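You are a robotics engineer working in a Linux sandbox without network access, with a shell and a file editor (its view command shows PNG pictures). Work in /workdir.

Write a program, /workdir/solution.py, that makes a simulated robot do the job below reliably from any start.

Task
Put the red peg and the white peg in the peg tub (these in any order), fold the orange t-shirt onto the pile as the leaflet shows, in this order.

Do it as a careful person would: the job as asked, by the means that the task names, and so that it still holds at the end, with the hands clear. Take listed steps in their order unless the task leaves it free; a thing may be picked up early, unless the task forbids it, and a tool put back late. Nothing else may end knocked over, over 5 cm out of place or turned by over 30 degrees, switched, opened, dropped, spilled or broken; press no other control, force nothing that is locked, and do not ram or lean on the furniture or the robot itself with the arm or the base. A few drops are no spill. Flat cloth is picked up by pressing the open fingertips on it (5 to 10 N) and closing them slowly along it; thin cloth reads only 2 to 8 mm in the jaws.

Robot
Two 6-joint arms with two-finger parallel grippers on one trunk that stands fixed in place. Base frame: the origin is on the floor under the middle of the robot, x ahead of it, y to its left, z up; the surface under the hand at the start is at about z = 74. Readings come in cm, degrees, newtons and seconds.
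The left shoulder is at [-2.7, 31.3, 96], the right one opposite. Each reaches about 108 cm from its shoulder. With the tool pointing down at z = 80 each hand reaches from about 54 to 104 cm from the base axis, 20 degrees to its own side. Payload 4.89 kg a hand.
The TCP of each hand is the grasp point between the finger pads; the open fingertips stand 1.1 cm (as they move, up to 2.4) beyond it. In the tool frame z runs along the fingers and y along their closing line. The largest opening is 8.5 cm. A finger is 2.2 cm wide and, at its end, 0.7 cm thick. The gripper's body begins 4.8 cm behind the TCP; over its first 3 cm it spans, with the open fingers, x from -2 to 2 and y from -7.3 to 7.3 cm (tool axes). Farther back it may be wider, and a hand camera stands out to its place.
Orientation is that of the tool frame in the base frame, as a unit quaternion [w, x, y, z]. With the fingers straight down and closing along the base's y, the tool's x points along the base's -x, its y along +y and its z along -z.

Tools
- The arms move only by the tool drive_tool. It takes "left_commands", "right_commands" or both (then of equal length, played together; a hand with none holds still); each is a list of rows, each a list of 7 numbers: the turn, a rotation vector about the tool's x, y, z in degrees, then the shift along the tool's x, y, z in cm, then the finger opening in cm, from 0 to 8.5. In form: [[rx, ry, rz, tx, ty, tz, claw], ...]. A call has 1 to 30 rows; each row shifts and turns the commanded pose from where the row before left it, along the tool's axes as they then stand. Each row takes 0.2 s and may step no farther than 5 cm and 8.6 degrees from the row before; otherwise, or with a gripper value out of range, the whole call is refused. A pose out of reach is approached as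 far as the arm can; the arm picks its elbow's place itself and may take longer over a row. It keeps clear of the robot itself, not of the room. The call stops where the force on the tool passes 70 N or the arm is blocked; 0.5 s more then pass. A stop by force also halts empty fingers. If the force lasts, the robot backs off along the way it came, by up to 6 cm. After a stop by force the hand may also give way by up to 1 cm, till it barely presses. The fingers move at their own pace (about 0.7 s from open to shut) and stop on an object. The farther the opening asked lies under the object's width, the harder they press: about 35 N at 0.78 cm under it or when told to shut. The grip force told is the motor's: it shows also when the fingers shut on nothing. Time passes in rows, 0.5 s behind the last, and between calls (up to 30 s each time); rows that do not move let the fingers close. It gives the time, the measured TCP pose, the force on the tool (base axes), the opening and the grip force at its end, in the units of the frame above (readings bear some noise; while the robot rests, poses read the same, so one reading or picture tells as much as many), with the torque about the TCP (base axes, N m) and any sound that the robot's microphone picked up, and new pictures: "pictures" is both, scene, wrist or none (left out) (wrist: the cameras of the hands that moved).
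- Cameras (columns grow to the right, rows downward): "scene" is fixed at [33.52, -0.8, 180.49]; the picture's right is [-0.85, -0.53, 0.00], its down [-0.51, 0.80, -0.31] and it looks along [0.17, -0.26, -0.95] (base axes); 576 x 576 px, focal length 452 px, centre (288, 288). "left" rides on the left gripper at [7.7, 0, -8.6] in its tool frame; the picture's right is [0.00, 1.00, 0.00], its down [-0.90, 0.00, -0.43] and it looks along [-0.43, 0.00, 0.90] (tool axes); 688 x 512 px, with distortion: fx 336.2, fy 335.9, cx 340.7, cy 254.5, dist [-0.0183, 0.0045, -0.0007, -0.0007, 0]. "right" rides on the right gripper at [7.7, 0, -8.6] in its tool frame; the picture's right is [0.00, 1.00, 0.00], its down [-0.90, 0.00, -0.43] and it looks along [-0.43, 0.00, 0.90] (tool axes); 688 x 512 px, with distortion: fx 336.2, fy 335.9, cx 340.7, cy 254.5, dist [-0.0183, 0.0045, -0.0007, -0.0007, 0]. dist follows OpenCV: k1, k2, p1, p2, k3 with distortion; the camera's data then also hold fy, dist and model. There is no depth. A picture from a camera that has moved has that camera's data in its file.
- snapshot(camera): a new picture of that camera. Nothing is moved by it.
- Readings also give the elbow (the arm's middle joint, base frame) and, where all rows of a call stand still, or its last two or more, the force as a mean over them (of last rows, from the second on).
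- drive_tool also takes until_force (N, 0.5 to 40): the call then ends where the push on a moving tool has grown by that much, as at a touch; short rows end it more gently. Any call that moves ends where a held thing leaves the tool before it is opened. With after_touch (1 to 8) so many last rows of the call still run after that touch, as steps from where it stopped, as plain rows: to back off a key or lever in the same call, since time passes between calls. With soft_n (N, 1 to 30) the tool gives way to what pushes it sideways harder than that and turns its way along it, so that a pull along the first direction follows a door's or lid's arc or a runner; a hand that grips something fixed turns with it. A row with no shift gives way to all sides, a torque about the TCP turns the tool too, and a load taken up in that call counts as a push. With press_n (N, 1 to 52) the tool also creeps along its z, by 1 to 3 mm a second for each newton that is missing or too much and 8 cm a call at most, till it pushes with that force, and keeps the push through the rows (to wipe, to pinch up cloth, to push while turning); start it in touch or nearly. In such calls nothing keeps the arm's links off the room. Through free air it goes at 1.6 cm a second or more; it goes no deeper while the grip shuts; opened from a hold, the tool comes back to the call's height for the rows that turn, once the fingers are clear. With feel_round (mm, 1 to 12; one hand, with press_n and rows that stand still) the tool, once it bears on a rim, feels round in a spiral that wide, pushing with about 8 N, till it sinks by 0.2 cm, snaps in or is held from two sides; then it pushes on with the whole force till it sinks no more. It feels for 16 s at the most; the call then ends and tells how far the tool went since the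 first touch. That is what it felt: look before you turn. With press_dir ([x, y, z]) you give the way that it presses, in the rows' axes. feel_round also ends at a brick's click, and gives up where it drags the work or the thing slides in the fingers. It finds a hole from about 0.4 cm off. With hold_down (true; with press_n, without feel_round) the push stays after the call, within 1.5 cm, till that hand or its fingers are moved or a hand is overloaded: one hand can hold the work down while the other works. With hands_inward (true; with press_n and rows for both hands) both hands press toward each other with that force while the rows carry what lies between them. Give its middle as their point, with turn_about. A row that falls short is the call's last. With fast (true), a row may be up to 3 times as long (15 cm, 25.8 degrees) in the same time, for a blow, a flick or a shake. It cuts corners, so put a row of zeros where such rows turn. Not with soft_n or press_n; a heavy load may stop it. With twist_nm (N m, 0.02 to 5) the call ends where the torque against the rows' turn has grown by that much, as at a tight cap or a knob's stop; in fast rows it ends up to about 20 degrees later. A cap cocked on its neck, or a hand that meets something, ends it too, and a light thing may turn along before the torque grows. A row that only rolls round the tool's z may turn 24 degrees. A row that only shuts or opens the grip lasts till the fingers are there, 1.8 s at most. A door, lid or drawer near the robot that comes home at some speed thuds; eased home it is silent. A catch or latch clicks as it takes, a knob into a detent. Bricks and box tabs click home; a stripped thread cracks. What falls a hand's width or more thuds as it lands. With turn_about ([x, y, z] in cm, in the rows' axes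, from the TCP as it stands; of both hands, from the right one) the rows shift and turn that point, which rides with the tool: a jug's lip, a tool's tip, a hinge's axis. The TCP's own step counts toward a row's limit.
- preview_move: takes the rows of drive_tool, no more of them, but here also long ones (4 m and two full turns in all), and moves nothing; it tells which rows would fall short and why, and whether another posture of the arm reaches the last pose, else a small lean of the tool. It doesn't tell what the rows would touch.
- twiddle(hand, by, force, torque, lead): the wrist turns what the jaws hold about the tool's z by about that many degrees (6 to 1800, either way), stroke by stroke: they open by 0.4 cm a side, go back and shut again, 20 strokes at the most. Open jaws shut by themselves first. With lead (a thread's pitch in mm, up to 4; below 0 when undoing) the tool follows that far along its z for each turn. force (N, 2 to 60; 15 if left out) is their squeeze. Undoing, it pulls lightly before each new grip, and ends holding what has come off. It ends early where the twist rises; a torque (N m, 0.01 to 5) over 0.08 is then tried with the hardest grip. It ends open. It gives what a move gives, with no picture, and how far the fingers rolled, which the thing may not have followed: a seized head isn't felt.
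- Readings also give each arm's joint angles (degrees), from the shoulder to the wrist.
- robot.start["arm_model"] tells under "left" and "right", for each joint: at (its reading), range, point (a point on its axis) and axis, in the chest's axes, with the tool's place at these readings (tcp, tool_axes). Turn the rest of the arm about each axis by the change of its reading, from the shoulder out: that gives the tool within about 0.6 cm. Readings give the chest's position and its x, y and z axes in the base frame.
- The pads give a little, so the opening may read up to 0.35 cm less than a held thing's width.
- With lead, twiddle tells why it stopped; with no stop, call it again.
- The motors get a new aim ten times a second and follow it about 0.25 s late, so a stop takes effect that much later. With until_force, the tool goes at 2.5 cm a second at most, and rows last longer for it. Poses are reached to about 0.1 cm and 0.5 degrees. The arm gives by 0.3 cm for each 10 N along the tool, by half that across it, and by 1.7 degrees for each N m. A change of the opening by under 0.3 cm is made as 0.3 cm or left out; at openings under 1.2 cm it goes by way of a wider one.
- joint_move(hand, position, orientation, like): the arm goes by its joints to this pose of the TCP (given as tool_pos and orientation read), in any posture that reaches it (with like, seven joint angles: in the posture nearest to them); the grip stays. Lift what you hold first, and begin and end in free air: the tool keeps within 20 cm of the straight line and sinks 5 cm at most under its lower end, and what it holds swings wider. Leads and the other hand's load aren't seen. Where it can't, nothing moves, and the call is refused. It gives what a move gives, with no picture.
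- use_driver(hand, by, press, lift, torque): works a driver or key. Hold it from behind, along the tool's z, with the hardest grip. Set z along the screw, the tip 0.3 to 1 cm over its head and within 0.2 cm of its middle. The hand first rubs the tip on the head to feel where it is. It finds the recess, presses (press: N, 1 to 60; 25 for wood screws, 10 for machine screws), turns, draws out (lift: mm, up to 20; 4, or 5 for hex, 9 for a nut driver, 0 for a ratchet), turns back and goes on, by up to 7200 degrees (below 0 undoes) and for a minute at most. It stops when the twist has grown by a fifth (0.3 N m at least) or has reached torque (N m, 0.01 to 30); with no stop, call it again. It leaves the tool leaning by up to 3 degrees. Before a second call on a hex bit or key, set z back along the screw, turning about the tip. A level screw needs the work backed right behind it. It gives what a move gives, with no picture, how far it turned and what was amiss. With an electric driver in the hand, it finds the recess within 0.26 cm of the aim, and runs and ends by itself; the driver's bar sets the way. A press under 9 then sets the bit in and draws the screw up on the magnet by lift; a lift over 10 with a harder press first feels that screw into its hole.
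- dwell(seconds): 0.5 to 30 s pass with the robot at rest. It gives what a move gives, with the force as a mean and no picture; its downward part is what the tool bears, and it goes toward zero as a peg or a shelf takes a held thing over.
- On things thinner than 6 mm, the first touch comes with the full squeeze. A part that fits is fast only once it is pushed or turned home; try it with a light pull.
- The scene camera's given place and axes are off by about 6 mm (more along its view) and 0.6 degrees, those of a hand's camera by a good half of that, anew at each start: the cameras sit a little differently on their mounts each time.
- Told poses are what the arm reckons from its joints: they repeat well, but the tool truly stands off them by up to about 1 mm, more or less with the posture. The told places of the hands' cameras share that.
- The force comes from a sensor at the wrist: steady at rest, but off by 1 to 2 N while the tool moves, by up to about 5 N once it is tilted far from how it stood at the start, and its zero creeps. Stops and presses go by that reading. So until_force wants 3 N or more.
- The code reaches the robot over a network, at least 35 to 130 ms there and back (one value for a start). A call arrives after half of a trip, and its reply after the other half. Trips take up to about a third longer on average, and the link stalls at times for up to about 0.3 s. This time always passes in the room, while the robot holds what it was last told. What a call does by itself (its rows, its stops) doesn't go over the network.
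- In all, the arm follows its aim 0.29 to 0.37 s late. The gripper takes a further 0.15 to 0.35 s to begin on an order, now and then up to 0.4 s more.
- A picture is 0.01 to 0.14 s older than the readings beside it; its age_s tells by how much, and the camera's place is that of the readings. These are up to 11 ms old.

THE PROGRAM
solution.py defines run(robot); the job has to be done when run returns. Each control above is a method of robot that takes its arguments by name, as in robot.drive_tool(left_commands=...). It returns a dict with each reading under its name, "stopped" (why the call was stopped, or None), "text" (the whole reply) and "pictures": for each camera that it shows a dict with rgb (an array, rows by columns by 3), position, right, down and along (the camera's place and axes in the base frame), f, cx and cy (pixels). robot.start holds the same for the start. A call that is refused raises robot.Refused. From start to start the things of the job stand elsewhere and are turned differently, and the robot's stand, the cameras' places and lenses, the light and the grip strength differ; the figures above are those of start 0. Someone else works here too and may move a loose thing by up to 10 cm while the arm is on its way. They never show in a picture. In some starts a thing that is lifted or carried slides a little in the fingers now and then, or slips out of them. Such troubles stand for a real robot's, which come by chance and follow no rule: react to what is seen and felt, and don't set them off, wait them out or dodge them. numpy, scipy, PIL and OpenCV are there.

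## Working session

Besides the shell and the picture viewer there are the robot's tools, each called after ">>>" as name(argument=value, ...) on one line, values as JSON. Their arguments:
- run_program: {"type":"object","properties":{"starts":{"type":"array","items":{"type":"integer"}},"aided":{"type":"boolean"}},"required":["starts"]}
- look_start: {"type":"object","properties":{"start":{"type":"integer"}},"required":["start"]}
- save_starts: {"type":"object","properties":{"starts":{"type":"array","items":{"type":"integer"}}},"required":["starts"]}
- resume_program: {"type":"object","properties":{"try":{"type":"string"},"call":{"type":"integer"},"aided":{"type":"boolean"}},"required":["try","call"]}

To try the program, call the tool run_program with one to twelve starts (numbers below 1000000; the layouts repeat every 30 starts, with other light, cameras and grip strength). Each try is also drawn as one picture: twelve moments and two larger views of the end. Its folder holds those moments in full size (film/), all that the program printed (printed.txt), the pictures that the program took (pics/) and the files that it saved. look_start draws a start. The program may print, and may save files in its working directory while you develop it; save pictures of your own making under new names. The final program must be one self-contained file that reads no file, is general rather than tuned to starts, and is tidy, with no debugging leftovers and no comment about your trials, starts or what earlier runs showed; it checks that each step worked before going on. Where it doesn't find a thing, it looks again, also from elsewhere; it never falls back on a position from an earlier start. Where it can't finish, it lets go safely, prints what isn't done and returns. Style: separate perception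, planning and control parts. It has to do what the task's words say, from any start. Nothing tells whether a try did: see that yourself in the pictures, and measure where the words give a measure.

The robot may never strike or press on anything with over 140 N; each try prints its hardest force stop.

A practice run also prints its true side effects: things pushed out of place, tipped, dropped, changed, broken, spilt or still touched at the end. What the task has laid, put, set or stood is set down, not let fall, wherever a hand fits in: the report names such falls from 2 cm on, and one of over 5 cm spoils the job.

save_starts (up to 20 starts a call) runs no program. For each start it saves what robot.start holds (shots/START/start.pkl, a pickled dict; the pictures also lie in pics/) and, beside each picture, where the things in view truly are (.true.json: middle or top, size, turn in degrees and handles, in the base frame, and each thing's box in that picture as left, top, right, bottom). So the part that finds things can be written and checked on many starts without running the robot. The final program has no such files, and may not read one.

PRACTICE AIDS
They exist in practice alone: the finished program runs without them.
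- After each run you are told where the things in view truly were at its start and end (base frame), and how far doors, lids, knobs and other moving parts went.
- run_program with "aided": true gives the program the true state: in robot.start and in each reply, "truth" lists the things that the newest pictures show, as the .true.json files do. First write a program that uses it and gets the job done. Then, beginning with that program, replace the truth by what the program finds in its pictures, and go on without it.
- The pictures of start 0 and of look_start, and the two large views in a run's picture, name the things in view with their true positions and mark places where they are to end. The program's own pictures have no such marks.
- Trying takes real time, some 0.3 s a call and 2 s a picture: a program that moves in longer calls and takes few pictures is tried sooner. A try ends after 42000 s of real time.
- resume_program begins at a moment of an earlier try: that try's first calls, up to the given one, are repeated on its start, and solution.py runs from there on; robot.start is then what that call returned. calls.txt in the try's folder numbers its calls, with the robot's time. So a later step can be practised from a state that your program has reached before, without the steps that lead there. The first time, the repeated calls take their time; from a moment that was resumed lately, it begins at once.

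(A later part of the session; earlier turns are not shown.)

```bash
cd /workdir; ls -la . src dev runs; wc -l src/*.py dev/e5.py; cat src/10_geometry.py
```

```text
.:
total 84
drwxr-xr-x  8 agent agent  4096 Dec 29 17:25 .
drwxr-xr-x 22 root  root   4096 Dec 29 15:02 ..
drwxr-xr-x  2 agent agent  4096 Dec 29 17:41 dev
drwxr-xr-x  2 agent agent  4096 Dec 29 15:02 pics
drwxr-xr-x 25 agent agent  4096 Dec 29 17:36 runs
drwxr-xr-x 42 agent agent  4096 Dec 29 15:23 shots
-rw-r--r--  1 agent agent 45819 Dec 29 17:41 solution.py
drwxr-xr-x  2 agent agent  4096 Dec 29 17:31 src
drwxr-xr-x  3 agent agent  4096 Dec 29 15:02 start0

dev:
total 144
drwxr-xr-x 2 agent agent  4096 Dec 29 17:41 .
drwxr-xr-x 8 agent agent  4096 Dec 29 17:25 ..
-rw-r--r-- 1 agent agent  2317 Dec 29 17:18 arm.py
-rw-r--r-- 1 agent agent  6385 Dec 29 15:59 base.py
-rw-r--r-- 1 agent agent  2575 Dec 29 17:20 chain.py
-rw-r--r-- 1 agent agent  2053 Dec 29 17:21 col.py
-rw-r--r-- 1 agent agent   854 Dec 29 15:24 e1.py
-rw-r--r-- 1 agent agent  3088 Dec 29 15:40 e2.py
-rw-r--r-- 1 agent agent  4661 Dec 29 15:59 e3.py
-rw-r--r-- 1 agent agent  1184 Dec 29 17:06 e4.py
-rw-r--r-- 1 agent agent 14474 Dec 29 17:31 e5.py
-rw-r--r-- 1 agent agent   862 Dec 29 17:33 e6.py
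-rw-r--r-- 1 agent agent  1641 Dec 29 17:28 instr.py
-rw-r--r-- 1 agent agent 44108 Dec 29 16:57 layouts.pkl
-rw-r--r-- 1 agent agent  1919 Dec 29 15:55 layouts.py
-rw-r--r-- 1 agent agent   303 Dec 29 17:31 mk.sh
-rw-r--r-- 1 agent agent  1584 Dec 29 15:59 mock0.py
-rw-r--r-- 1 agent agent  4024 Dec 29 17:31 mock1.py
-rw-r--r-- 1 agent agent   378 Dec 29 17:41 mockall.sh
-rw-r--r-- 1 agent agent   674 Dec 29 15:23 ortho.py
-rw-r--r-- 1 agent agent  1202 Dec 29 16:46 sheet.py

runs:
total 100
drwxr-xr-x 25 agent agent 4096 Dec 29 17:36 .
drwxr-xr-x  8 agent agent 4096 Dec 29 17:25 ..
drwxr-xr-x  4 agent agent 4096 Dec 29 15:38 003_start4
drwxr-xr-x  4 agent agent 4096 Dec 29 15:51 004_start22
drwxr-xr-x  4 agent agent 4096 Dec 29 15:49 004_start28
drwxr-xr-x  4 agent agent 4096 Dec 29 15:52 004_start4
drwxr-xr-x  4 agent agent 4096 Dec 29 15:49 004_start6
drwxr-xr-x  4 agent agent 4096 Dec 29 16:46 005_start0
drwxr-xr-x  4 agent agent 4096 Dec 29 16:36 005_start14
drwxr-xr-x  4 agent agent 4096 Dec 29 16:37 005_start16
drwxr-xr-x  4 agent agent 4096 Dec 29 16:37 005_start17
drwxr-xr-x  4 agent agent 4096 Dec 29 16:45 005_start19
drwxr-xr-x  4 agent agent 4096 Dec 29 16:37 005_start20
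drwxr-xr-x  4 agent agent 4096 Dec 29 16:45 005_start22
drwxr-xr-x  4 agent agent 4096 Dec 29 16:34 005_start24
drwxr-xr-x  4 agent agent 4096 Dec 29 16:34 005_start28
drwxr-xr-x  4 agent agent 4096 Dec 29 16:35 005_start4
drwxr-xr-x  4 agent agent 4096 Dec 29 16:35 005_start6
drwxr-xr-x  4 agent agent 4096 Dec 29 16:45 005_start8
drwxr-xr-x  4 agent agent 4096 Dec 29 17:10 006_start10
drwxr-xr-x  4 agent agent 4096 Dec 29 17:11 006_start15
drwxr-xr-x  4 agent agent 4096 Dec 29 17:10 006_start5
drwxr-xr-x  4 agent agent 4096 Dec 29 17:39 007_start10
drwxr-xr-x  4 agent agent 4096 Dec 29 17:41 007_start15
drwxr-xr-x  4 agent agent 4096 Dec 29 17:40 007_start5

src:
total 44
drwxr-xr-x 2 agent agent  4096 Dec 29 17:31 .
drwxr-xr-x 8 agent agent  4096 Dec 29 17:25 ..
-rw-r--r-- 1 agent agent  6831 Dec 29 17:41 10_geometry.py
-rw-r--r-- 1 agent agent  4979 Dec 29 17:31 20_perception.py
-rw-r--r-- 1 agent agent 11717 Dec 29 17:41 30_routes.py
-rw-r--r-- 1 agent agent  5016 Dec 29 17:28 40_control.py
  159 src/10_geometry.py
  105 src/20_perception.py
  239 src/30_routes.py
  102 src/40_control.py
  192 dev/e5.py
  797 total
from dataclasses import dataclass, replace
from itertools import product

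import cv2
import numpy as np
from scipy.spatial.distance import cdist
from scipy.spatial.transform import Rotation

# Lengths are in cm and angles in degrees. Work is planned in the table's frame:
# a runs inward from its near edge, b to the left, h up from its top.

HANDS = ('left', 'right')
SIDE = {'left': 1, 'right': -1}
TABLE_Z = 74.0
UP = np.array([0., 0., 1.])


class Trouble(Exception):
    """A step could not be planned or did not work."""


# ---------------------------------------------------------------- geometry

def unit(v):
    v = np.asarray(v, float)
    return v / np.linalg.norm(v, axis=-1, keepdims=True)


def heading(v):
    return float(np.degrees(np.arctan2(v[1], v[0])))


def towards(angle):
    return np.array([np.cos(np.radians(angle)), np.sin(np.radians(angle))])


def wrap(angle):
    return (angle + 180) % 360 - 180


@dataclass
class Frame:
    """A level frame: its origin and the heading of its first axis."""
    origin: np.ndarray
    angle: float

    @property
    def axes(self):
        return np.array([towards(self.angle), towards(self.angle + 90)])

    def local(self, points):
        return (np.asarray(points, float) - self.origin) @ self.axes.T

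    def outer(self, points):
        return self.origin + np.asarray(points, float) @ self.axes

    def direction(self, v):
        """A direction of the robot's base frame in this frame."""
        return np.append(self.axes @ np.asarray(v[:2], float), v[2])

    def place(self, p):
        """A point of the robot's base frame in this frame, with its height over the table."""
        return np.append(self.local(p[:2]), p[2] - TABLE_Z)


# ---------------------------------------------------------------- arm model
# A spot is [a, b, h, yaw, lean_a, lean_b]: where the fingertips are, the heading of the
# tool's -x (its camera is behind) and the way and angle by which the fingers lean.

FINGER_TIP = 2.4
FINGER_HALF_WIDTH = 1.1
HAND_CAMERA = np.array([7.7, 0., -8.6])
UPPER_ARM, FOREARM, WRIST_SIDE, WRIST_LINK, TOOL_LENGTH = 42.5, 39.2, 13.4, 10.0, 24.2
LONGEST, SHORTEST, MOST_ROLL, MOST_RISE = 80.8, 20.0, 163.0, 120.0
TRUNK_FRONT, TRUNK_TOP = 18.0, 11.0
# Spheres that cover the gripper: centre in tool axes, and radius.
TOOL_SPHERES = np.array([[0, 0, -26, 4.6], [0, 0, -20, 4.3], [0, 0, -15, 4.3], [0, 0, -10.5, 4.2],
                         [7.3, 0, -10, 2.9], [0, 4.4, -6, 2.2], [0, -4.4, -6, 2.2], [0, 0, -6, 2.2],
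                         [0, 0, -2, 2.0], [0, 0, 1, 2.0]])
FINGER_SPHERES = 2


def tool_poses(spots):
    """TCP positions and orientations of spots."""
    spots = np.atleast_2d(spots)
    yaw = np.radians(spots[:, 3])
    c, s, o = np.cos(yaw), np.sin(yaw), np.zeros(len(spots))
    down = np.array([[-c, -s, o], [-s, c, o], [o, o, o - 1]]).transpose(2, 0, 1)
    lean = Rotation.from_rotvec(np.stack([spots[:, 5], -spots[:, 4], o], 1), degrees=True)
    turn = lean.as_matrix() @ down
    clear = FINGER_HALF_WIDTH * np.abs(turn[:, 2, :1])
    return spots[:, :3] - FINGER_TIP * turn[:, :, 2] + clear * UP, turn


def spot_of(position, turn, yaw_near):
    """The spot of a TCP pose, with the yaw that is nearest to yaw_near."""
    along = turn[:, 2]
    level = np.hypot(*along[:2])
    lean = along[:2] / max(level, 1e-9) * np.degrees(np.arctan2(level, -along[2]))
    upright = Rotation.from_rotvec([-lean[1], lean[0], 0], degrees=True).as_matrix() @ turn
    yaw = yaw_near + wrap(heading(-upright[:, 0]) - yaw_near)
    tip = position + FINGER_TIP * along - FINGER_HALF_WIDTH * abs(turn[2, 0]) * UP
    return np.array([*tip, yaw, *lean])


class Arm:
    """Reach and bulk of one arm, in the given frame."""

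    def __init__(self, hand, frame):
        self.side = SIDE[hand]
        self.frame = frame
        self.base = frame.place([6.0, 42.0 * self.side, 96.0])
        self.ahead = -frame.angle

    def bearing(self, point):
        return self.ahead + wrap(heading(np.asarray(point[:2]) - self.base[:2]) - self.ahead)

    def distance(self, point):
        return float(np.linalg.norm(np.asarray(point[:2]) - self.base[:2]))

    def rest(self, outward=40):
        bearing = self.ahead + outward * self.side
        return np.array([*(self.base[:2] + 52 * towards(bearing)), 38, bearing, 0, 0])

    def posture(self, spots):
        """For each spot: how hard it is on the arm (inf if out of reach), and spheres over the arm."""
        spots = np.atleast_2d(spots)
        tcp, turn = tool_poses(spots)
        wrist3 = tcp - TOOL_LENGTH * turn[:, :, 2]
        out = wrist3 - self.base
        radius = np.hypot(out[:, 0], out[:, 1])
        swing = np.arctan2(out[:, 1], out[:, 0]) + self.side * np.arcsin(np.minimum(1, WRIST_SIDE / radius))
        forward = np.stack([np.cos(swing), np.sin(swing), 0 * swing], 1)
        left = np.cross(UP, forward)
        wrist2 = wrist3 - WRIST_LINK * unit(np.cross(turn[:, :, 2], left))
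        wrist1 = wrist2 + self.side * WRIST_SIDE * left
        span = np.linalg.norm(wrist1 - self.base, axis=1)
        rise = np.arctan2(wrist1[:, 2] - self.base[2], ((wrist1 - self.base) * forward).sum(1)) + np.arccos(
            np.clip((UPPER_ARM ** 2 + span ** 2 - FOREARM ** 2) / (2 * UPPER_ARM * span), -1, 1))
        elbow = self.base + UPPER_ARM * (forward * np.cos(rise)[:, None] + UP * np.sin(rise)[:, None])
        link = (wrist3 - wrist2) / WRIST_LINK
        roll = np.degrees(np.arctan2((turn[:, :, 0] * np.cross(turn[:, :, 2], link)).sum(1),
                                     -(turn[:, :, 0] * link).sum(1)))
        wound = spots[:, 3] - self.ahead - wrap(np.degrees(swing) - self.ahead)
        fine = ((span < LONGEST) & (span > SHORTEST) & (radius > 22) & (rise < np.radians(MOST_RISE))
                & (np.abs(roll) < MOST_ROLL) & (np.abs(wound) < 215) & ((np.abs(wound) < 120) | (wound * roll > 0)))
        strain = (np.maximum(0, span - 78) / 1.5) ** 2 + (np.maximum(0, 28 - np.minimum(span, radius)) / 5) ** 2

        inner = -self.side * 13.8 * left
        links = [(self.base + inner, elbow + inner, 4, 7.5), (elbow, wrist1, 7, 4.4),
                 (wrist1, wrist2, 3, 4.6), (wrist2, (wrist2 + wrist3) / 2, 2, 4.6)]
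        centres = [p + (q - p) * t for p, q, count, _ in links for t in np.linspace(0, 1, count)]
        centres += [tcp + turn @ sphere[:3] for sphere in TOOL_SPHERES]
        centres = np.stack(centres, 1)
        radii = np.array([size for _, _, count, size in links for _ in range(count)] + list(TOOL_SPHERES[:, 3]))
        off_trunk = np.hypot(np.maximum(0, self.frame.outer(centres[:, :, :2])[:, :, 0] - TRUNK_FRONT),
                             np.maximum(0, centres[:, :, 2] - TRUNK_TOP))
        fine &= (off_trunk > radii)[:, 11:].all(1)
        return np.where(fine, strain, np.inf), centres, radii
```

```bash
cd /workdir; cat src/20_perception.py
```

```text
# ---------------------------------------------------------------- perception

PIXEL = 0.2
FINGER_ROW = 298
# Ranges of hue, and the least saturation and brightness.
COLOURS = {'orange': (10, 36, 0.40, 0.12), 'yellow': (39, 66, 0.42, 0.2), 'blue': (204, 232, 0.33, 0.08),
           'red': (-22, 9, 0.42, 0.15)}


def disc(radius):
    size = 2 * int(round(radius / PIXEL)) + 1
    return cv2.getStructuringElement(cv2.MORPH_ELLIPSE, (size, size))


def morph(mask, how, radius):
    return cv2.morphologyEx(mask.astype(np.uint8), how, disc(radius)) > 0


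def filled(mask):
    outlines = cv2.findContours(mask.astype(np.uint8), cv2.RETR_EXTERNAL, cv2.CHAIN_APPROX_NONE)[0]
    return cv2.drawContours(np.zeros(mask.shape, np.uint8), outlines, -1, 1, -1) > 0


def blobs(mask, least):
    """The connected parts of a mask that cover so many square cm, the largest first."""
    _, labels, stats, _ = cv2.connectedComponentsWithStats(mask.astype(np.uint8))
    order = 1 + np.argsort(-stats[1:, cv2.CC_STAT_AREA])
    return [labels == k for k in order if stats[k, cv2.CC_STAT_AREA] * PIXEL ** 2 >= least]


class TopView:
    """A picture redrawn as a map of the level plane at some height over the table."""

    def __init__(self, picture, centre, half, height):
        steps = np.arange(half, -half, -PIXEL)
        self.grid = np.stack(np.meshgrid(centre[0] + steps, centre[1] + steps, indexing='ij'), -1)
        rays = np.dstack([self.grid, np.full(self.grid.shape[:2], height)]) - picture['position']
        depth = np.maximum(rays @ picture['along'], 1e-3)
        x, y = rays @ picture['right'] / depth, rays @ picture['down'] / depth
        k1, k2, p1, p2, k3 = picture.get('dist', (0,) * 5)
        r2 = np.minimum(x * x + y * y, 4)
        gain = 1 + r2 * (k1 + r2 * (k2 + r2 * k3))
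        column = picture['cx'] + picture['f'] * (x * gain + 2 * p1 * x * y + p2 * (r2 + 2 * x * x))
        row = picture['cy'] + picture.get('fy', picture['f']) * (y * gain + p1 * (r2 + 2 * y * y) + 2 * p2 * x * y)
        rows, columns = picture['rgb'].shape[:2]
        self.seen = ((r2 < 4) & (column >= 0) & (column <= columns - 1) & (row >= 0)
                     & (row <= (FINGER_ROW if picture['on_hand'] else rows - 1)))
        rgb = cv2.remap(picture['rgb'], np.float32(column), np.float32(row), cv2.INTER_LINEAR)
        self.rgb = cv2.GaussianBlur(np.float32(rgb) / 255, (0, 0), 0.7)
        self.hue, self.saturation, self.brightness = cv2.split(cv2.cvtColor(self.rgb, cv2.COLOR_RGB2HSV))

    def colour(self, name):
        low, high, saturation, brightness = COLOURS[name]
        return (self.seen & ((self.hue - low) % 360 < high - low)
                & (self.saturation > saturation) & (self.brightness > brightness))

    def whole(self, mask):
        """Whether a thing lies all within what the picture shows."""
        unseen = ~self.seen
        unseen[[0, -1]] = unseen[:, [0, -1]] = True
        return not (morph(mask, cv2.MORPH_DILATE, 0.4) & unseen).any()

    def shirt(self):
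        """The shirt's mask with its print; the pictures on the leaflet are smaller."""
        parts = blobs(filled(morph(morph(self.colour('orange'), cv2.MORPH_CLOSE, 0.4), cv2.MORPH_OPEN, 0.4)), 120)
        return parts[0] if parts else None


def extreme(points, direction):
    """The middle of the few points that lie farthest in a direction."""
    along = points @ unit(direction)
    return points[along > along.max() - 0.25].mean(0)


def sides(points, stations):
    """The least and the greatest second coordinate of the points at each value of the first."""
    rows = [points[np.abs(points[:, 0] - station) < 0.3, 1] for station in stations]
    return np.array([(row.min(), row.max()) if len(row) else (0, 0) for row in rows]).T


def sleeve_ends(points):
    """The two ends of a heap's longest diameter, the left one first."""
    hull = cv2.convexHull(np.float32(points))[:, 0].astype(float)
    gaps = cdist(hull, hull)
    return sorted(hull[list(np.unravel_index(gaps.argmax(), gaps.shape))], key=lambda p: -p[1])


def body_frame(points, straight):
    """The frame of a shirt that lies with its collar away: from the middle of its near edge along its
    middle line. Its sides are taken to be straight for so far."""
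    frame = Frame(points.mean(0), 0.0)
    for _ in range(5):
        local = frame.local(points)
        near, far = np.percentile(local[:, 0], 1) - 0.3, local[:, 0].max()
        stations = near + np.arange(3, straight, 1.0)
        middles = sides(local, stations).mean(0)
        if far - near > straight + 10:
            collar = local[(local[:, 0] > far - 4.5) & (np.abs(local[:, 1]) < 14), 1]
            if len(collar):
                stations, middles = np.append(stations, [far - 3] * 3), np.append(middles, [collar.mean()] * 3)
        slope, offset = np.polyfit(stations, middles, 1)
        frame = Frame(frame.outer([near, offset + slope * near]), frame.angle + np.degrees(np.arctan(slope)))
    return frame
```

```bash
cd /workdir; cat src/30_routes.py
```

```text
# ---------------------------------------------------------------- planning: routes for the arms

TRAVEL_HEIGHT = 20.0
LEANS = np.array([(i + j / 2, j * 0.866) for i, j in product(range(-6, 7), repeat=2)]) * 11.0
LEANS = LEANS[np.linalg.norm(LEANS, axis=1) < 57]
PITCHES = np.arange(-48, 49, 4.0)


@dataclass
class Key:
    """A place that the fingertips pass. The planner picks the lean: any ('free'), one that keeps
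    both fingertips at one height ('level') or the wished one ('fixed')."""
    point: np.ndarray
    height: float
    turn: float = 0.0
    wish: tuple = (0.0, 0.0)
    mode: str = 'free'
    steady: float = 1.0


@dataclass
class Hold:
    """A place where a hand takes hold, the heading along which it closes, and by how much that may differ."""
    point: np.ndarray
    height: float
    closing: float
    opening: float = 3.0
    wish: tuple = (0.0, 0.0)
    slack: float = 45.0
    hover: float = 6.0


@dataclass
class Box:
    """Something that stands on the table."""
    frame: Frame
    half: tuple
    height: float

    def distance(self, points):
        return np.linalg.norm(np.maximum(0, np.abs(self.frame.local(points)) - self.half), axis=-1)


@dataclass
class Plan:
    """Holds, and for each named leg of the way the spots of each hand."""
    cost: float
    holds: dict
    legs: dict


class Planner:
    """Finds yaws and leans that keep both arms in reach and clear of each other and of the things."""

    def __init__(self, frame):
        self.arms = {hand: Arm(hand, frame) for hand in HANDS}
        self.natural = 90 - frame.angle
        self.boxes = {}

    def options(self, hand, key, yaw, steady):
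        """The spots that serve a key, with their costs and spheres."""
        arm, wish = self.arms[hand], np.asarray(key.wish, float)
        leans = {'fixed': wish[None], 'level': PITCHES[:, None] * towards(yaw),
                 'free': LEANS @ Frame(0, arm.bearing(key.point)).axes}[key.mode]
        spots = np.column_stack([np.tile([*key.point, key.height, yaw], (len(leans), 1)), leans])
        cost, centres, radii = arm.posture(spots)
        cost += (np.linalg.norm(leans - wish, axis=1) / 30) ** 2
        bulk, reach = centres[:, :-FINGER_SPHERES], radii[:-FINGER_SPHERES]
        under = bulk[:, :, 2] - reach
        hits = under < 1.0
        for box in self.boxes.values():
            hits |= np.hypot(box.distance(bulk[:, :, :2]), np.maximum(0, bulk[:, :, 2] - box.height)) < reach + 0.7
        fine = np.isfinite(cost) & ~hits.any(1)
        return spots[fine], cost[fine], centres[fine], radii, steady

    @staticmethod
    def change(before, after):
        return after[4] * (cdist(before[0][:, 4:], after[0][:, 4:]) / 20) ** 2

    def alone(self, stages):
        """The least cost of one arm's way if the other arm weren't there."""
        if any(len(stage[0]) == 0 for stage in stages):
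            return np.inf
        cost = stages[0][1]
        for before, after in zip(stages, stages[1:]):
            cost = (cost[:, None] + self.change(before, after)).min(0) + after[1]
        return cost.min()

    @staticmethod
    def crowding(left, right):
        radii, count = left[3], len(left[3])
        gap = cdist(left[2].reshape(-1, 3), right[2].reshape(-1, 3)).reshape(len(left[0]), count, -1, count)
        gap = ((gap - radii).min(3) - radii[:, None]).min(1)
        return np.where(gap < 1.5, np.inf, (np.maximum(0, 4.5 - gap) / 2) ** 2)

    def together(self, left, right):
        """The cheapest ways of both arms through their stages: the cost and each arm's spots."""
        cost, trail = np.zeros((1, 1)), []
        for k in range(1, len(left)):
            by_left = cost[:, None, :] + self.change(left[k - 1], left[k])[:, :, None]
            by_right = by_left.min(0)[:, :, None] + self.change(right[k - 1], right[k])[None]
            trail.append((by_left.argmin(0), by_right.argmin(1)))
            cost = by_right.min(1) + left[k][1][:, None] + right[k][1] + self.crowding(left[k], right[k])
            if not np.isfinite(cost).any():
                return np.inf, None
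        i, j = np.unravel_index(cost.argmin(), cost.shape)
        spots = []
        for k in range(len(left) - 1, 0, -1):
            spots.append((left[k][0][i], right[k][0][j]))
            from_left, from_right = trail[k - 1]
            j = from_right[i, j]
            i = from_left[i, j]
        return cost.min(), dict(zip(HANDS, np.array(spots[::-1]).transpose(1, 0, 2)))

    def untwist(self, tips, sense):
        """Places that take two hands round each other, from tips till each is on its own side."""
        line = tips[0, :2] - tips[1, :2]
        twist = wrap(heading(line) - self.natural)
        if abs(twist) > 150 and twist * sense < 0:
            twist += 360 * sense
        count = int(max(0, abs(twist) - 45) / 30 + 0.99)
        middle, height = tips[:, :2].mean(0), np.maximum(tips[:, 2], TRAVEL_HEIGHT)
        places = [np.column_stack([tips[:, :2], height])] if count or (tips[:, 2] < 13).any() else []
        for k in range(1, count + 1):
            half = towards(heading(line) - np.sign(twist) * 30 * k) * max(np.linalg.norm(line) / 2, min(13, 7 + 2 * k))
            places.append(np.column_stack([[middle + half, middle - half], height]))
        return places

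    def way(self, start, goal, sense):
        """Places of both hands' fingertips between start and goal."""
        first, last = self.untwist(start, sense), self.untwist(goal, sense)[::-1]
        p, q = ([start] + first)[-1], (last + [goal])[0]
        count = max(2, int(np.linalg.norm(q - p, axis=1).max() / 14) + 1)
        between = [p + (q - p) * k / count for k in range(1, count)]
        for place in between:
            place[:, 2] = np.maximum(place[:, 2], TRAVEL_HEIGHT)
        return np.array(first + between + last)

    def solve(self, start, choices, names, senses):
        """choices: for each hand a list of (cost, yaw, keys); the way to the first key is put before them."""
        best = (np.inf, None)
        goal = np.array([[*choices[hand][0][2][0].point, choices[hand][0][2][0].height] for hand in HANDS])
        here = np.array([start[hand][:3] for hand in HANDS])
        ways = {way.tobytes(): way for way in (self.way(here, goal, sense) for sense in senses)}
        for way in ways.values():
            ranked = []
            for index, hand in enumerate(HANDS):
                origin = (start[hand][None], np.zeros(1), None, None, 1.0)
                gone = np.linalg.norm(np.diff([here[index], *way[:, index], goal[index]], axis=0), axis=1) + 3
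                found = []
                for cost, yaw, keys in choices[hand]:
                    work = [self.options(hand, key, yaw + key.turn, key.steady) for key in keys]
                    if not np.isfinite(self.alone(work)):
                        continue
                    yaws = start[hand][3] + (yaw - start[hand][3]) * np.cumsum(gone)[:-1] / gone.sum()
                    stages = [origin] + [self.options(hand, Key(tip[:2], tip[2]), y, 0.5)
                                         for tip, y in zip(way[:, index], yaws)] + work
                    found.append((cost + self.alone(stages), cost, stages))
                ranked.append(sorted((f for f in found if np.isfinite(f[0])), key=lambda f: f[0])[:5])
            for left, right in sorted(product(*ranked), key=lambda pair: pair[0][0] + pair[1][0])[:10]:
                if left[0] + right[0] > best[0] - 1:
                    break
                cost, spots = self.together(left[2], right[2])
                if cost + left[1] + right[1] < best[0]:
                    labels = np.array(['travel'] * len(way) + names)
                    best = (cost + left[1] + right[1],
                            {name: {hand: spots[hand][labels == name] for hand in HANDS} for name in dict.fromkeys(labels)})
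        return best

    def staying(self, spot, count=1):
        return [(0.0, spot[3], [Key(spot[:2], spot[2], 0, spot[4:], 'fixed', 0.5)] * count)]

    def travel(self, start, goals):
        """Spots that take the empty hands to goals; a hand without one goes to rest."""
        choices = {hand: self.staying(goals.get(hand, self.arms[hand].rest())) for hand in HANDS}
        legs = self.solve(start, choices, ['travel'], (1, -1))[1]
        return legs and legs['travel']

    @staticmethod
    def refined(holds, legs):
        """The legs with keys put into their long stretches, but for those that go at a set pace."""
        last = {hand: Key(hold.point, hold.height, 0, hold.wish) for hand, hold in holds.items()}
        result = {}
        for name, leg in legs.items():
            result[name] = {hand: [] for hand in leg}
            for keys in zip(*leg.values()):
                length = max(np.hypot(np.linalg.norm(key.point - last[hand].point), key.height - last[hand].height)
                             for hand, key in zip(leg, keys))
                count = 1 if keys[0].steady >= 30 else int(length / 11) + 1
                for hand, key in zip(leg, keys):
                    mixed = [{field: np.add(getattr(last[hand], field) , np.subtract(getattr(key, field), getattr(last[hand], field)) * k / count)
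                              for field in ('point', 'height', 'turn', 'wish')} for k in range(1, count + 1)]
                    result[name][hand] += [replace(key, **fields) for fields in mixed]
                    last[hand] = key
        return result

    def cycle(self, start, holds, legs, senses=(1, -1)):
        """A plan to take holds and go through legs (name: hand: keys); None if there is none."""
        legs = self.refined(holds, legs)
        names = ['travel', 'down'] + [name for name, leg in legs.items() for _ in next(iter(leg.values()))]
        choices = {}
        for hand, arm in self.arms.items():
            if hand not in holds:
                choices[hand] = self.staying(arm.rest(), len(names))
                continue
            hold = holds[hand]
            keys = [Key(hold.point, hold.height + hold.hover, 0, hold.wish, 'level', 0.5),
                    Key(hold.point, hold.height, 0, hold.wish, 'level', 30)]
            keys += [key for leg in legs.values() for key in leg[hand]]
            bearing = arm.bearing(hold.point)
            offsets = [offset for offset in range(-90, 91, 15) if abs(offset) <= hold.slack]
            choices[hand] = []
            for offset, flip in product(offsets, (90, -90)):
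                roll = wrap(hold.closing + flip + offset - bearing)
                choices[hand].append(((offset / 9) ** 2 + (roll / 130) ** 2, bearing + roll, keys))
        cost, spots = self.solve(start, choices, names, senses)
        if spots is None:
            return None
        for name in spots.keys() - {'travel'}:
            spots[name] = {hand: spots[name][hand] for hand in holds}
        return Plan(cost, holds, spots)

    def viewpoints(self, hand, centre, radius, height=0.0):
        """Spots from which the hand's camera sees a disc over its fingers, the steepest first."""
        arm, spots = self.arms[hand], []
        for lean in (-10, 0, 8, 16, 24, 32, 40):
            yaw = arm.bearing(centre)
            spot = np.array([0, 0, 0, yaw, *(lean * towards(yaw))])
            tcp, turn = tool_poses(spot)
            slant = np.radians(lean + 10.5)
            away = max(24, radius * (2.5 * np.cos(slant) + np.sin(slant)))
            camera = np.append(centre - away * np.sin(slant) * towards(yaw), height + away * np.cos(slant))
            spot[:3] = camera - turn[0] @ HAND_CAMERA - tcp[0]
            spot[2] = max(spot[2], 14)
            if arm.posture(spot)[0][0] < 1:
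                spots.append(spot)
        return spots
```

```bash
cd /workdir; cat src/40_control.py; cat dev/instr.py; cat dev/mk.sh; cat dev/mockall.sh
```

```text
# ---------------------------------------------------------------- control

class Hands:
    """Drives the arms through spots and takes pictures, in the work frame."""

    def __init__(self, robot):
        self.robot = robot
        self.reading = robot.start
        self.frame = Frame(np.zeros(2), 0.0)
        self.yaw = dict.fromkeys(HANDS, 0.0)
        self.opening = {hand: min(8.5, robot.start[hand + '_width']) for hand in HANDS}

    def set_frame(self, frame):
        self.yaw = {hand: yaw + self.frame.angle - frame.angle for hand, yaw in self.yaw.items()}
        self.frame = frame

    def pose(self, hand):
        w, x, y, z = self.reading[hand + '_orientation']
        turn = Rotation.from_euler('z', -self.frame.angle, degrees=True) * Rotation.from_quat([x, y, z, w])
        return self.frame.place(self.reading[hand + '_tool_pos']), turn.as_matrix()

    def spots(self, hands=HANDS):
        return {hand: spot_of(*self.pose(hand), self.yaw[hand]) for hand in hands}

    def width(self, hand):
        return self.reading[hand + '_width']

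    def steps(self, tracks, step, turn):
        """The tracks cut into steps that fit a row, the same number for each hand."""
        last, cut = self.spots(tracks), {hand: [] for hand in tracks}
        for goals in zip(*tracks.values()):
            for count in range(1, 200):
                lines = [np.linspace(last[hand], goal, count + 1) for hand, goal in zip(tracks, goals)]
                if all(np.linalg.norm(np.diff(p, axis=0), axis=1).max() <= step
                       and Rotation.from_matrix(t[:-1].transpose(0, 2, 1) @ t[1:]).magnitude().max() <= np.radians(turn)
                       for p, t in map(tool_poses, lines)):
                    break
            for hand, line in zip(tracks, lines):
                cut[hand] += list(line[1:])
                last[hand] = line[-1]
        return cut

    def rows(self, hand, spots, openings):
        position, turn = self.pose(hand)
        rows = []
        for p, t, opening in zip(*tool_poses(np.array(spots)), openings):
            spin = Rotation.from_matrix(turn.T @ t).as_rotvec(degrees=True)
            rows.append([*map(float, spin), *map(float, turn.T @ (p - position)), float(opening)])
            position, turn = p, t
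        return rows

    def drive(self, rows, **how):
        try:
            self.reading = self.robot.drive_tool(**{hand + '_commands': rows[hand] for hand in rows}, **how)
        except self.robot.Refused as refusal:
            raise Trouble(f'a move was refused: {refusal}') from None
        for hand in rows:
            self.opening[hand] = rows[hand][-1][6]
        return self.reading['stopped']

    def follow(self, tracks, opening=None, step=4.9, rest=0, **how):
        """Goes through the spots. Tells whether it ended on a touch that was asked for."""
        cut = self.steps(tracks, *((14.9, 25.5) if how.get('fast') else (step, 8.5)))
        rows = {}
        for hand, spots in cut.items():
            spots += spots[-1:] * rest
            rows[hand] = self.rows(hand, spots, [(opening or {}).get(hand, self.opening[hand])] * len(spots))
        count = len(next(iter(rows.values())))
        for first in range(0, count, 30):
            stopped = self.drive({hand: rows[hand][first:first + 30] for hand in rows}, **how)
            for hand in cut:
                middle = cut[hand][min(count - 1, first + 15)][3] if stopped else cut[hand][min(count, first + 30) - 1][3]
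                self.yaw[hand] = spot_of(*self.pose(hand), middle)[3]
            if stopped and 'until_force' in how:
                return True
            if stopped:
                raise Trouble(f'a move was stopped: {stopped}')
        for hand, spot in self.spots(cut).items():
            if np.linalg.norm(spot[:3] - cut[hand][-1][:3]) > 2.0:
                raise Trouble(f'the {hand} hand fell short')
        return False

    def grip(self, openings, **how):
        """Rows that only move the fingers; openings: hand: one opening for each row."""
        if self.drive({hand: [[0.0] * 6 + [float(w)] for w in openings[hand]] for hand in openings}, **how):
            raise Trouble(f'the grip was stopped: {self.reading["stopped"]}')

    def pinch(self, hands, force=7):
        """Presses the open fingertips on the cloth and closes them along it."""
        self.grip({hand: [self.opening[hand]] * 2 + [self.opening[hand] / 2, 0, 0] for hand in hands}, press_n=force)

    def rise(self, hands, by):
        self.follow({hand: [spot + [0, 0, by, 0, 0, 0]] for hand, spot in self.spots(hands).items()})

    def picture(self, camera):
        """A new picture, with its camera's place and axes in the work frame."""
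        picture = dict(self.robot.snapshot(camera=camera)['pictures'][camera])
        picture.update({axis: self.frame.direction(picture[axis]) for axis in ('right', 'down', 'along')},
                       position=self.frame.place(picture['position']), on_hand=camera in HANDS)
        return picture


# ---- dev only
import time, pickle, traceback
LOG=open('log.txt','w'); T0=time.time()
def print(*a):
    LOG.write(' '.join(str(x) for x in a)+'\n'); LOG.flush()
def r1(x): return np.round(np.array(x,float),1).tolist()
_drive=Hands.drive
def drive(s,rows,**how):
    st=_drive(s,rows,**how); S=s.spots(rows)
    print(f"  t={s.reading['time']:.1f} real={time.time()-T0:.0f} n={len(next(iter(rows.values())))} {how or ''} {'STOP '+str(st) if st else ''}",*[f"{h[0]}:{r1(S[h])} w={s.width(h)} F={s.reading[h+'_wrist_force']}" for h in rows])
    return st
Hands.drive=drive
NPIC=[0]; TRUTH={}
def picture(s,camera,name=None):
    r=s.robot.snapshot(camera=camera); p=dict(r['pictures'][camera])
    p.update({axis:s.frame.direction(p[axis]) for axis in ('right','down','along')},position=s.frame.place(p['position']),on_hand=camera in HANDS)
    tr={}
    for o in r.get('truth') or []:
        d={k:(s.frame.place(v) if k in('centre','neck','top') else [s.frame.place(c) for c in v] if k.endswith('corners') else v-s.frame.angle if k=='yaw' else v) for k,v in o.items()}
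        n=o['name']
        if 'centre' not in o: n+=' top'
        elif n.startswith('folded'): n='pile' if o['centre'][2]>76 else 'pile0'
        tr[n]=d
    TRUTH.update(tr); NPIC[0]+=1; name=name or TAG[0]
    if 'orange t-shirt' in tr: print('   truth',name,{k:(r1(v) if k!='lies_open' else v) for k,v in tr['orange t-shirt'].items() if k not in('name','box')})
    pickle.dump(dict(p,truth=tr,frame=(s.frame.origin,s.frame.angle),time=r.get('time'),spots=s.spots()),open(f'p{NPIC[0]:03d}_{name}_{camera}.pkl','wb'))
    return p
TAG=['x']; Hands.picture=picture
cd /workdir
python3 -c "
import pickle
L=pickle.load(open('dev/layouts.pkl','rb'))
print('LAY=',{k:(float(v['th']),round(float(v['a0']),1),round(float(v['b0']),1),v['T']['orange t-shirt']['centre'][:2]) for k,v in L.items()})" > /tmp/lay.py
cat src/[1-4]*.py dev/instr.py /tmp/lay.py "$@" > solution.py
cd /workdir; A=(); B=(); k=0
for i in "$@"; do if (( k++ % 2 )); then B+=($i); else A+=($i); fi; done
(OMP_NUM_THREADS=1 python3 -W ignore dev/mock1.py ${A[@]} 2>&1 | cut -c1-150) & (OMP_NUM_THREADS=1 python3 -W ignore dev/mock1.py ${B[@]} 2>&1 | cut -c1-150); wait
for i in "$@"; do echo $i $(grep '   plan' /tmp/mock/$i/log.txt | sed "s/.*\] //; s/ .*//" | tr '\n' '|'); done
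```

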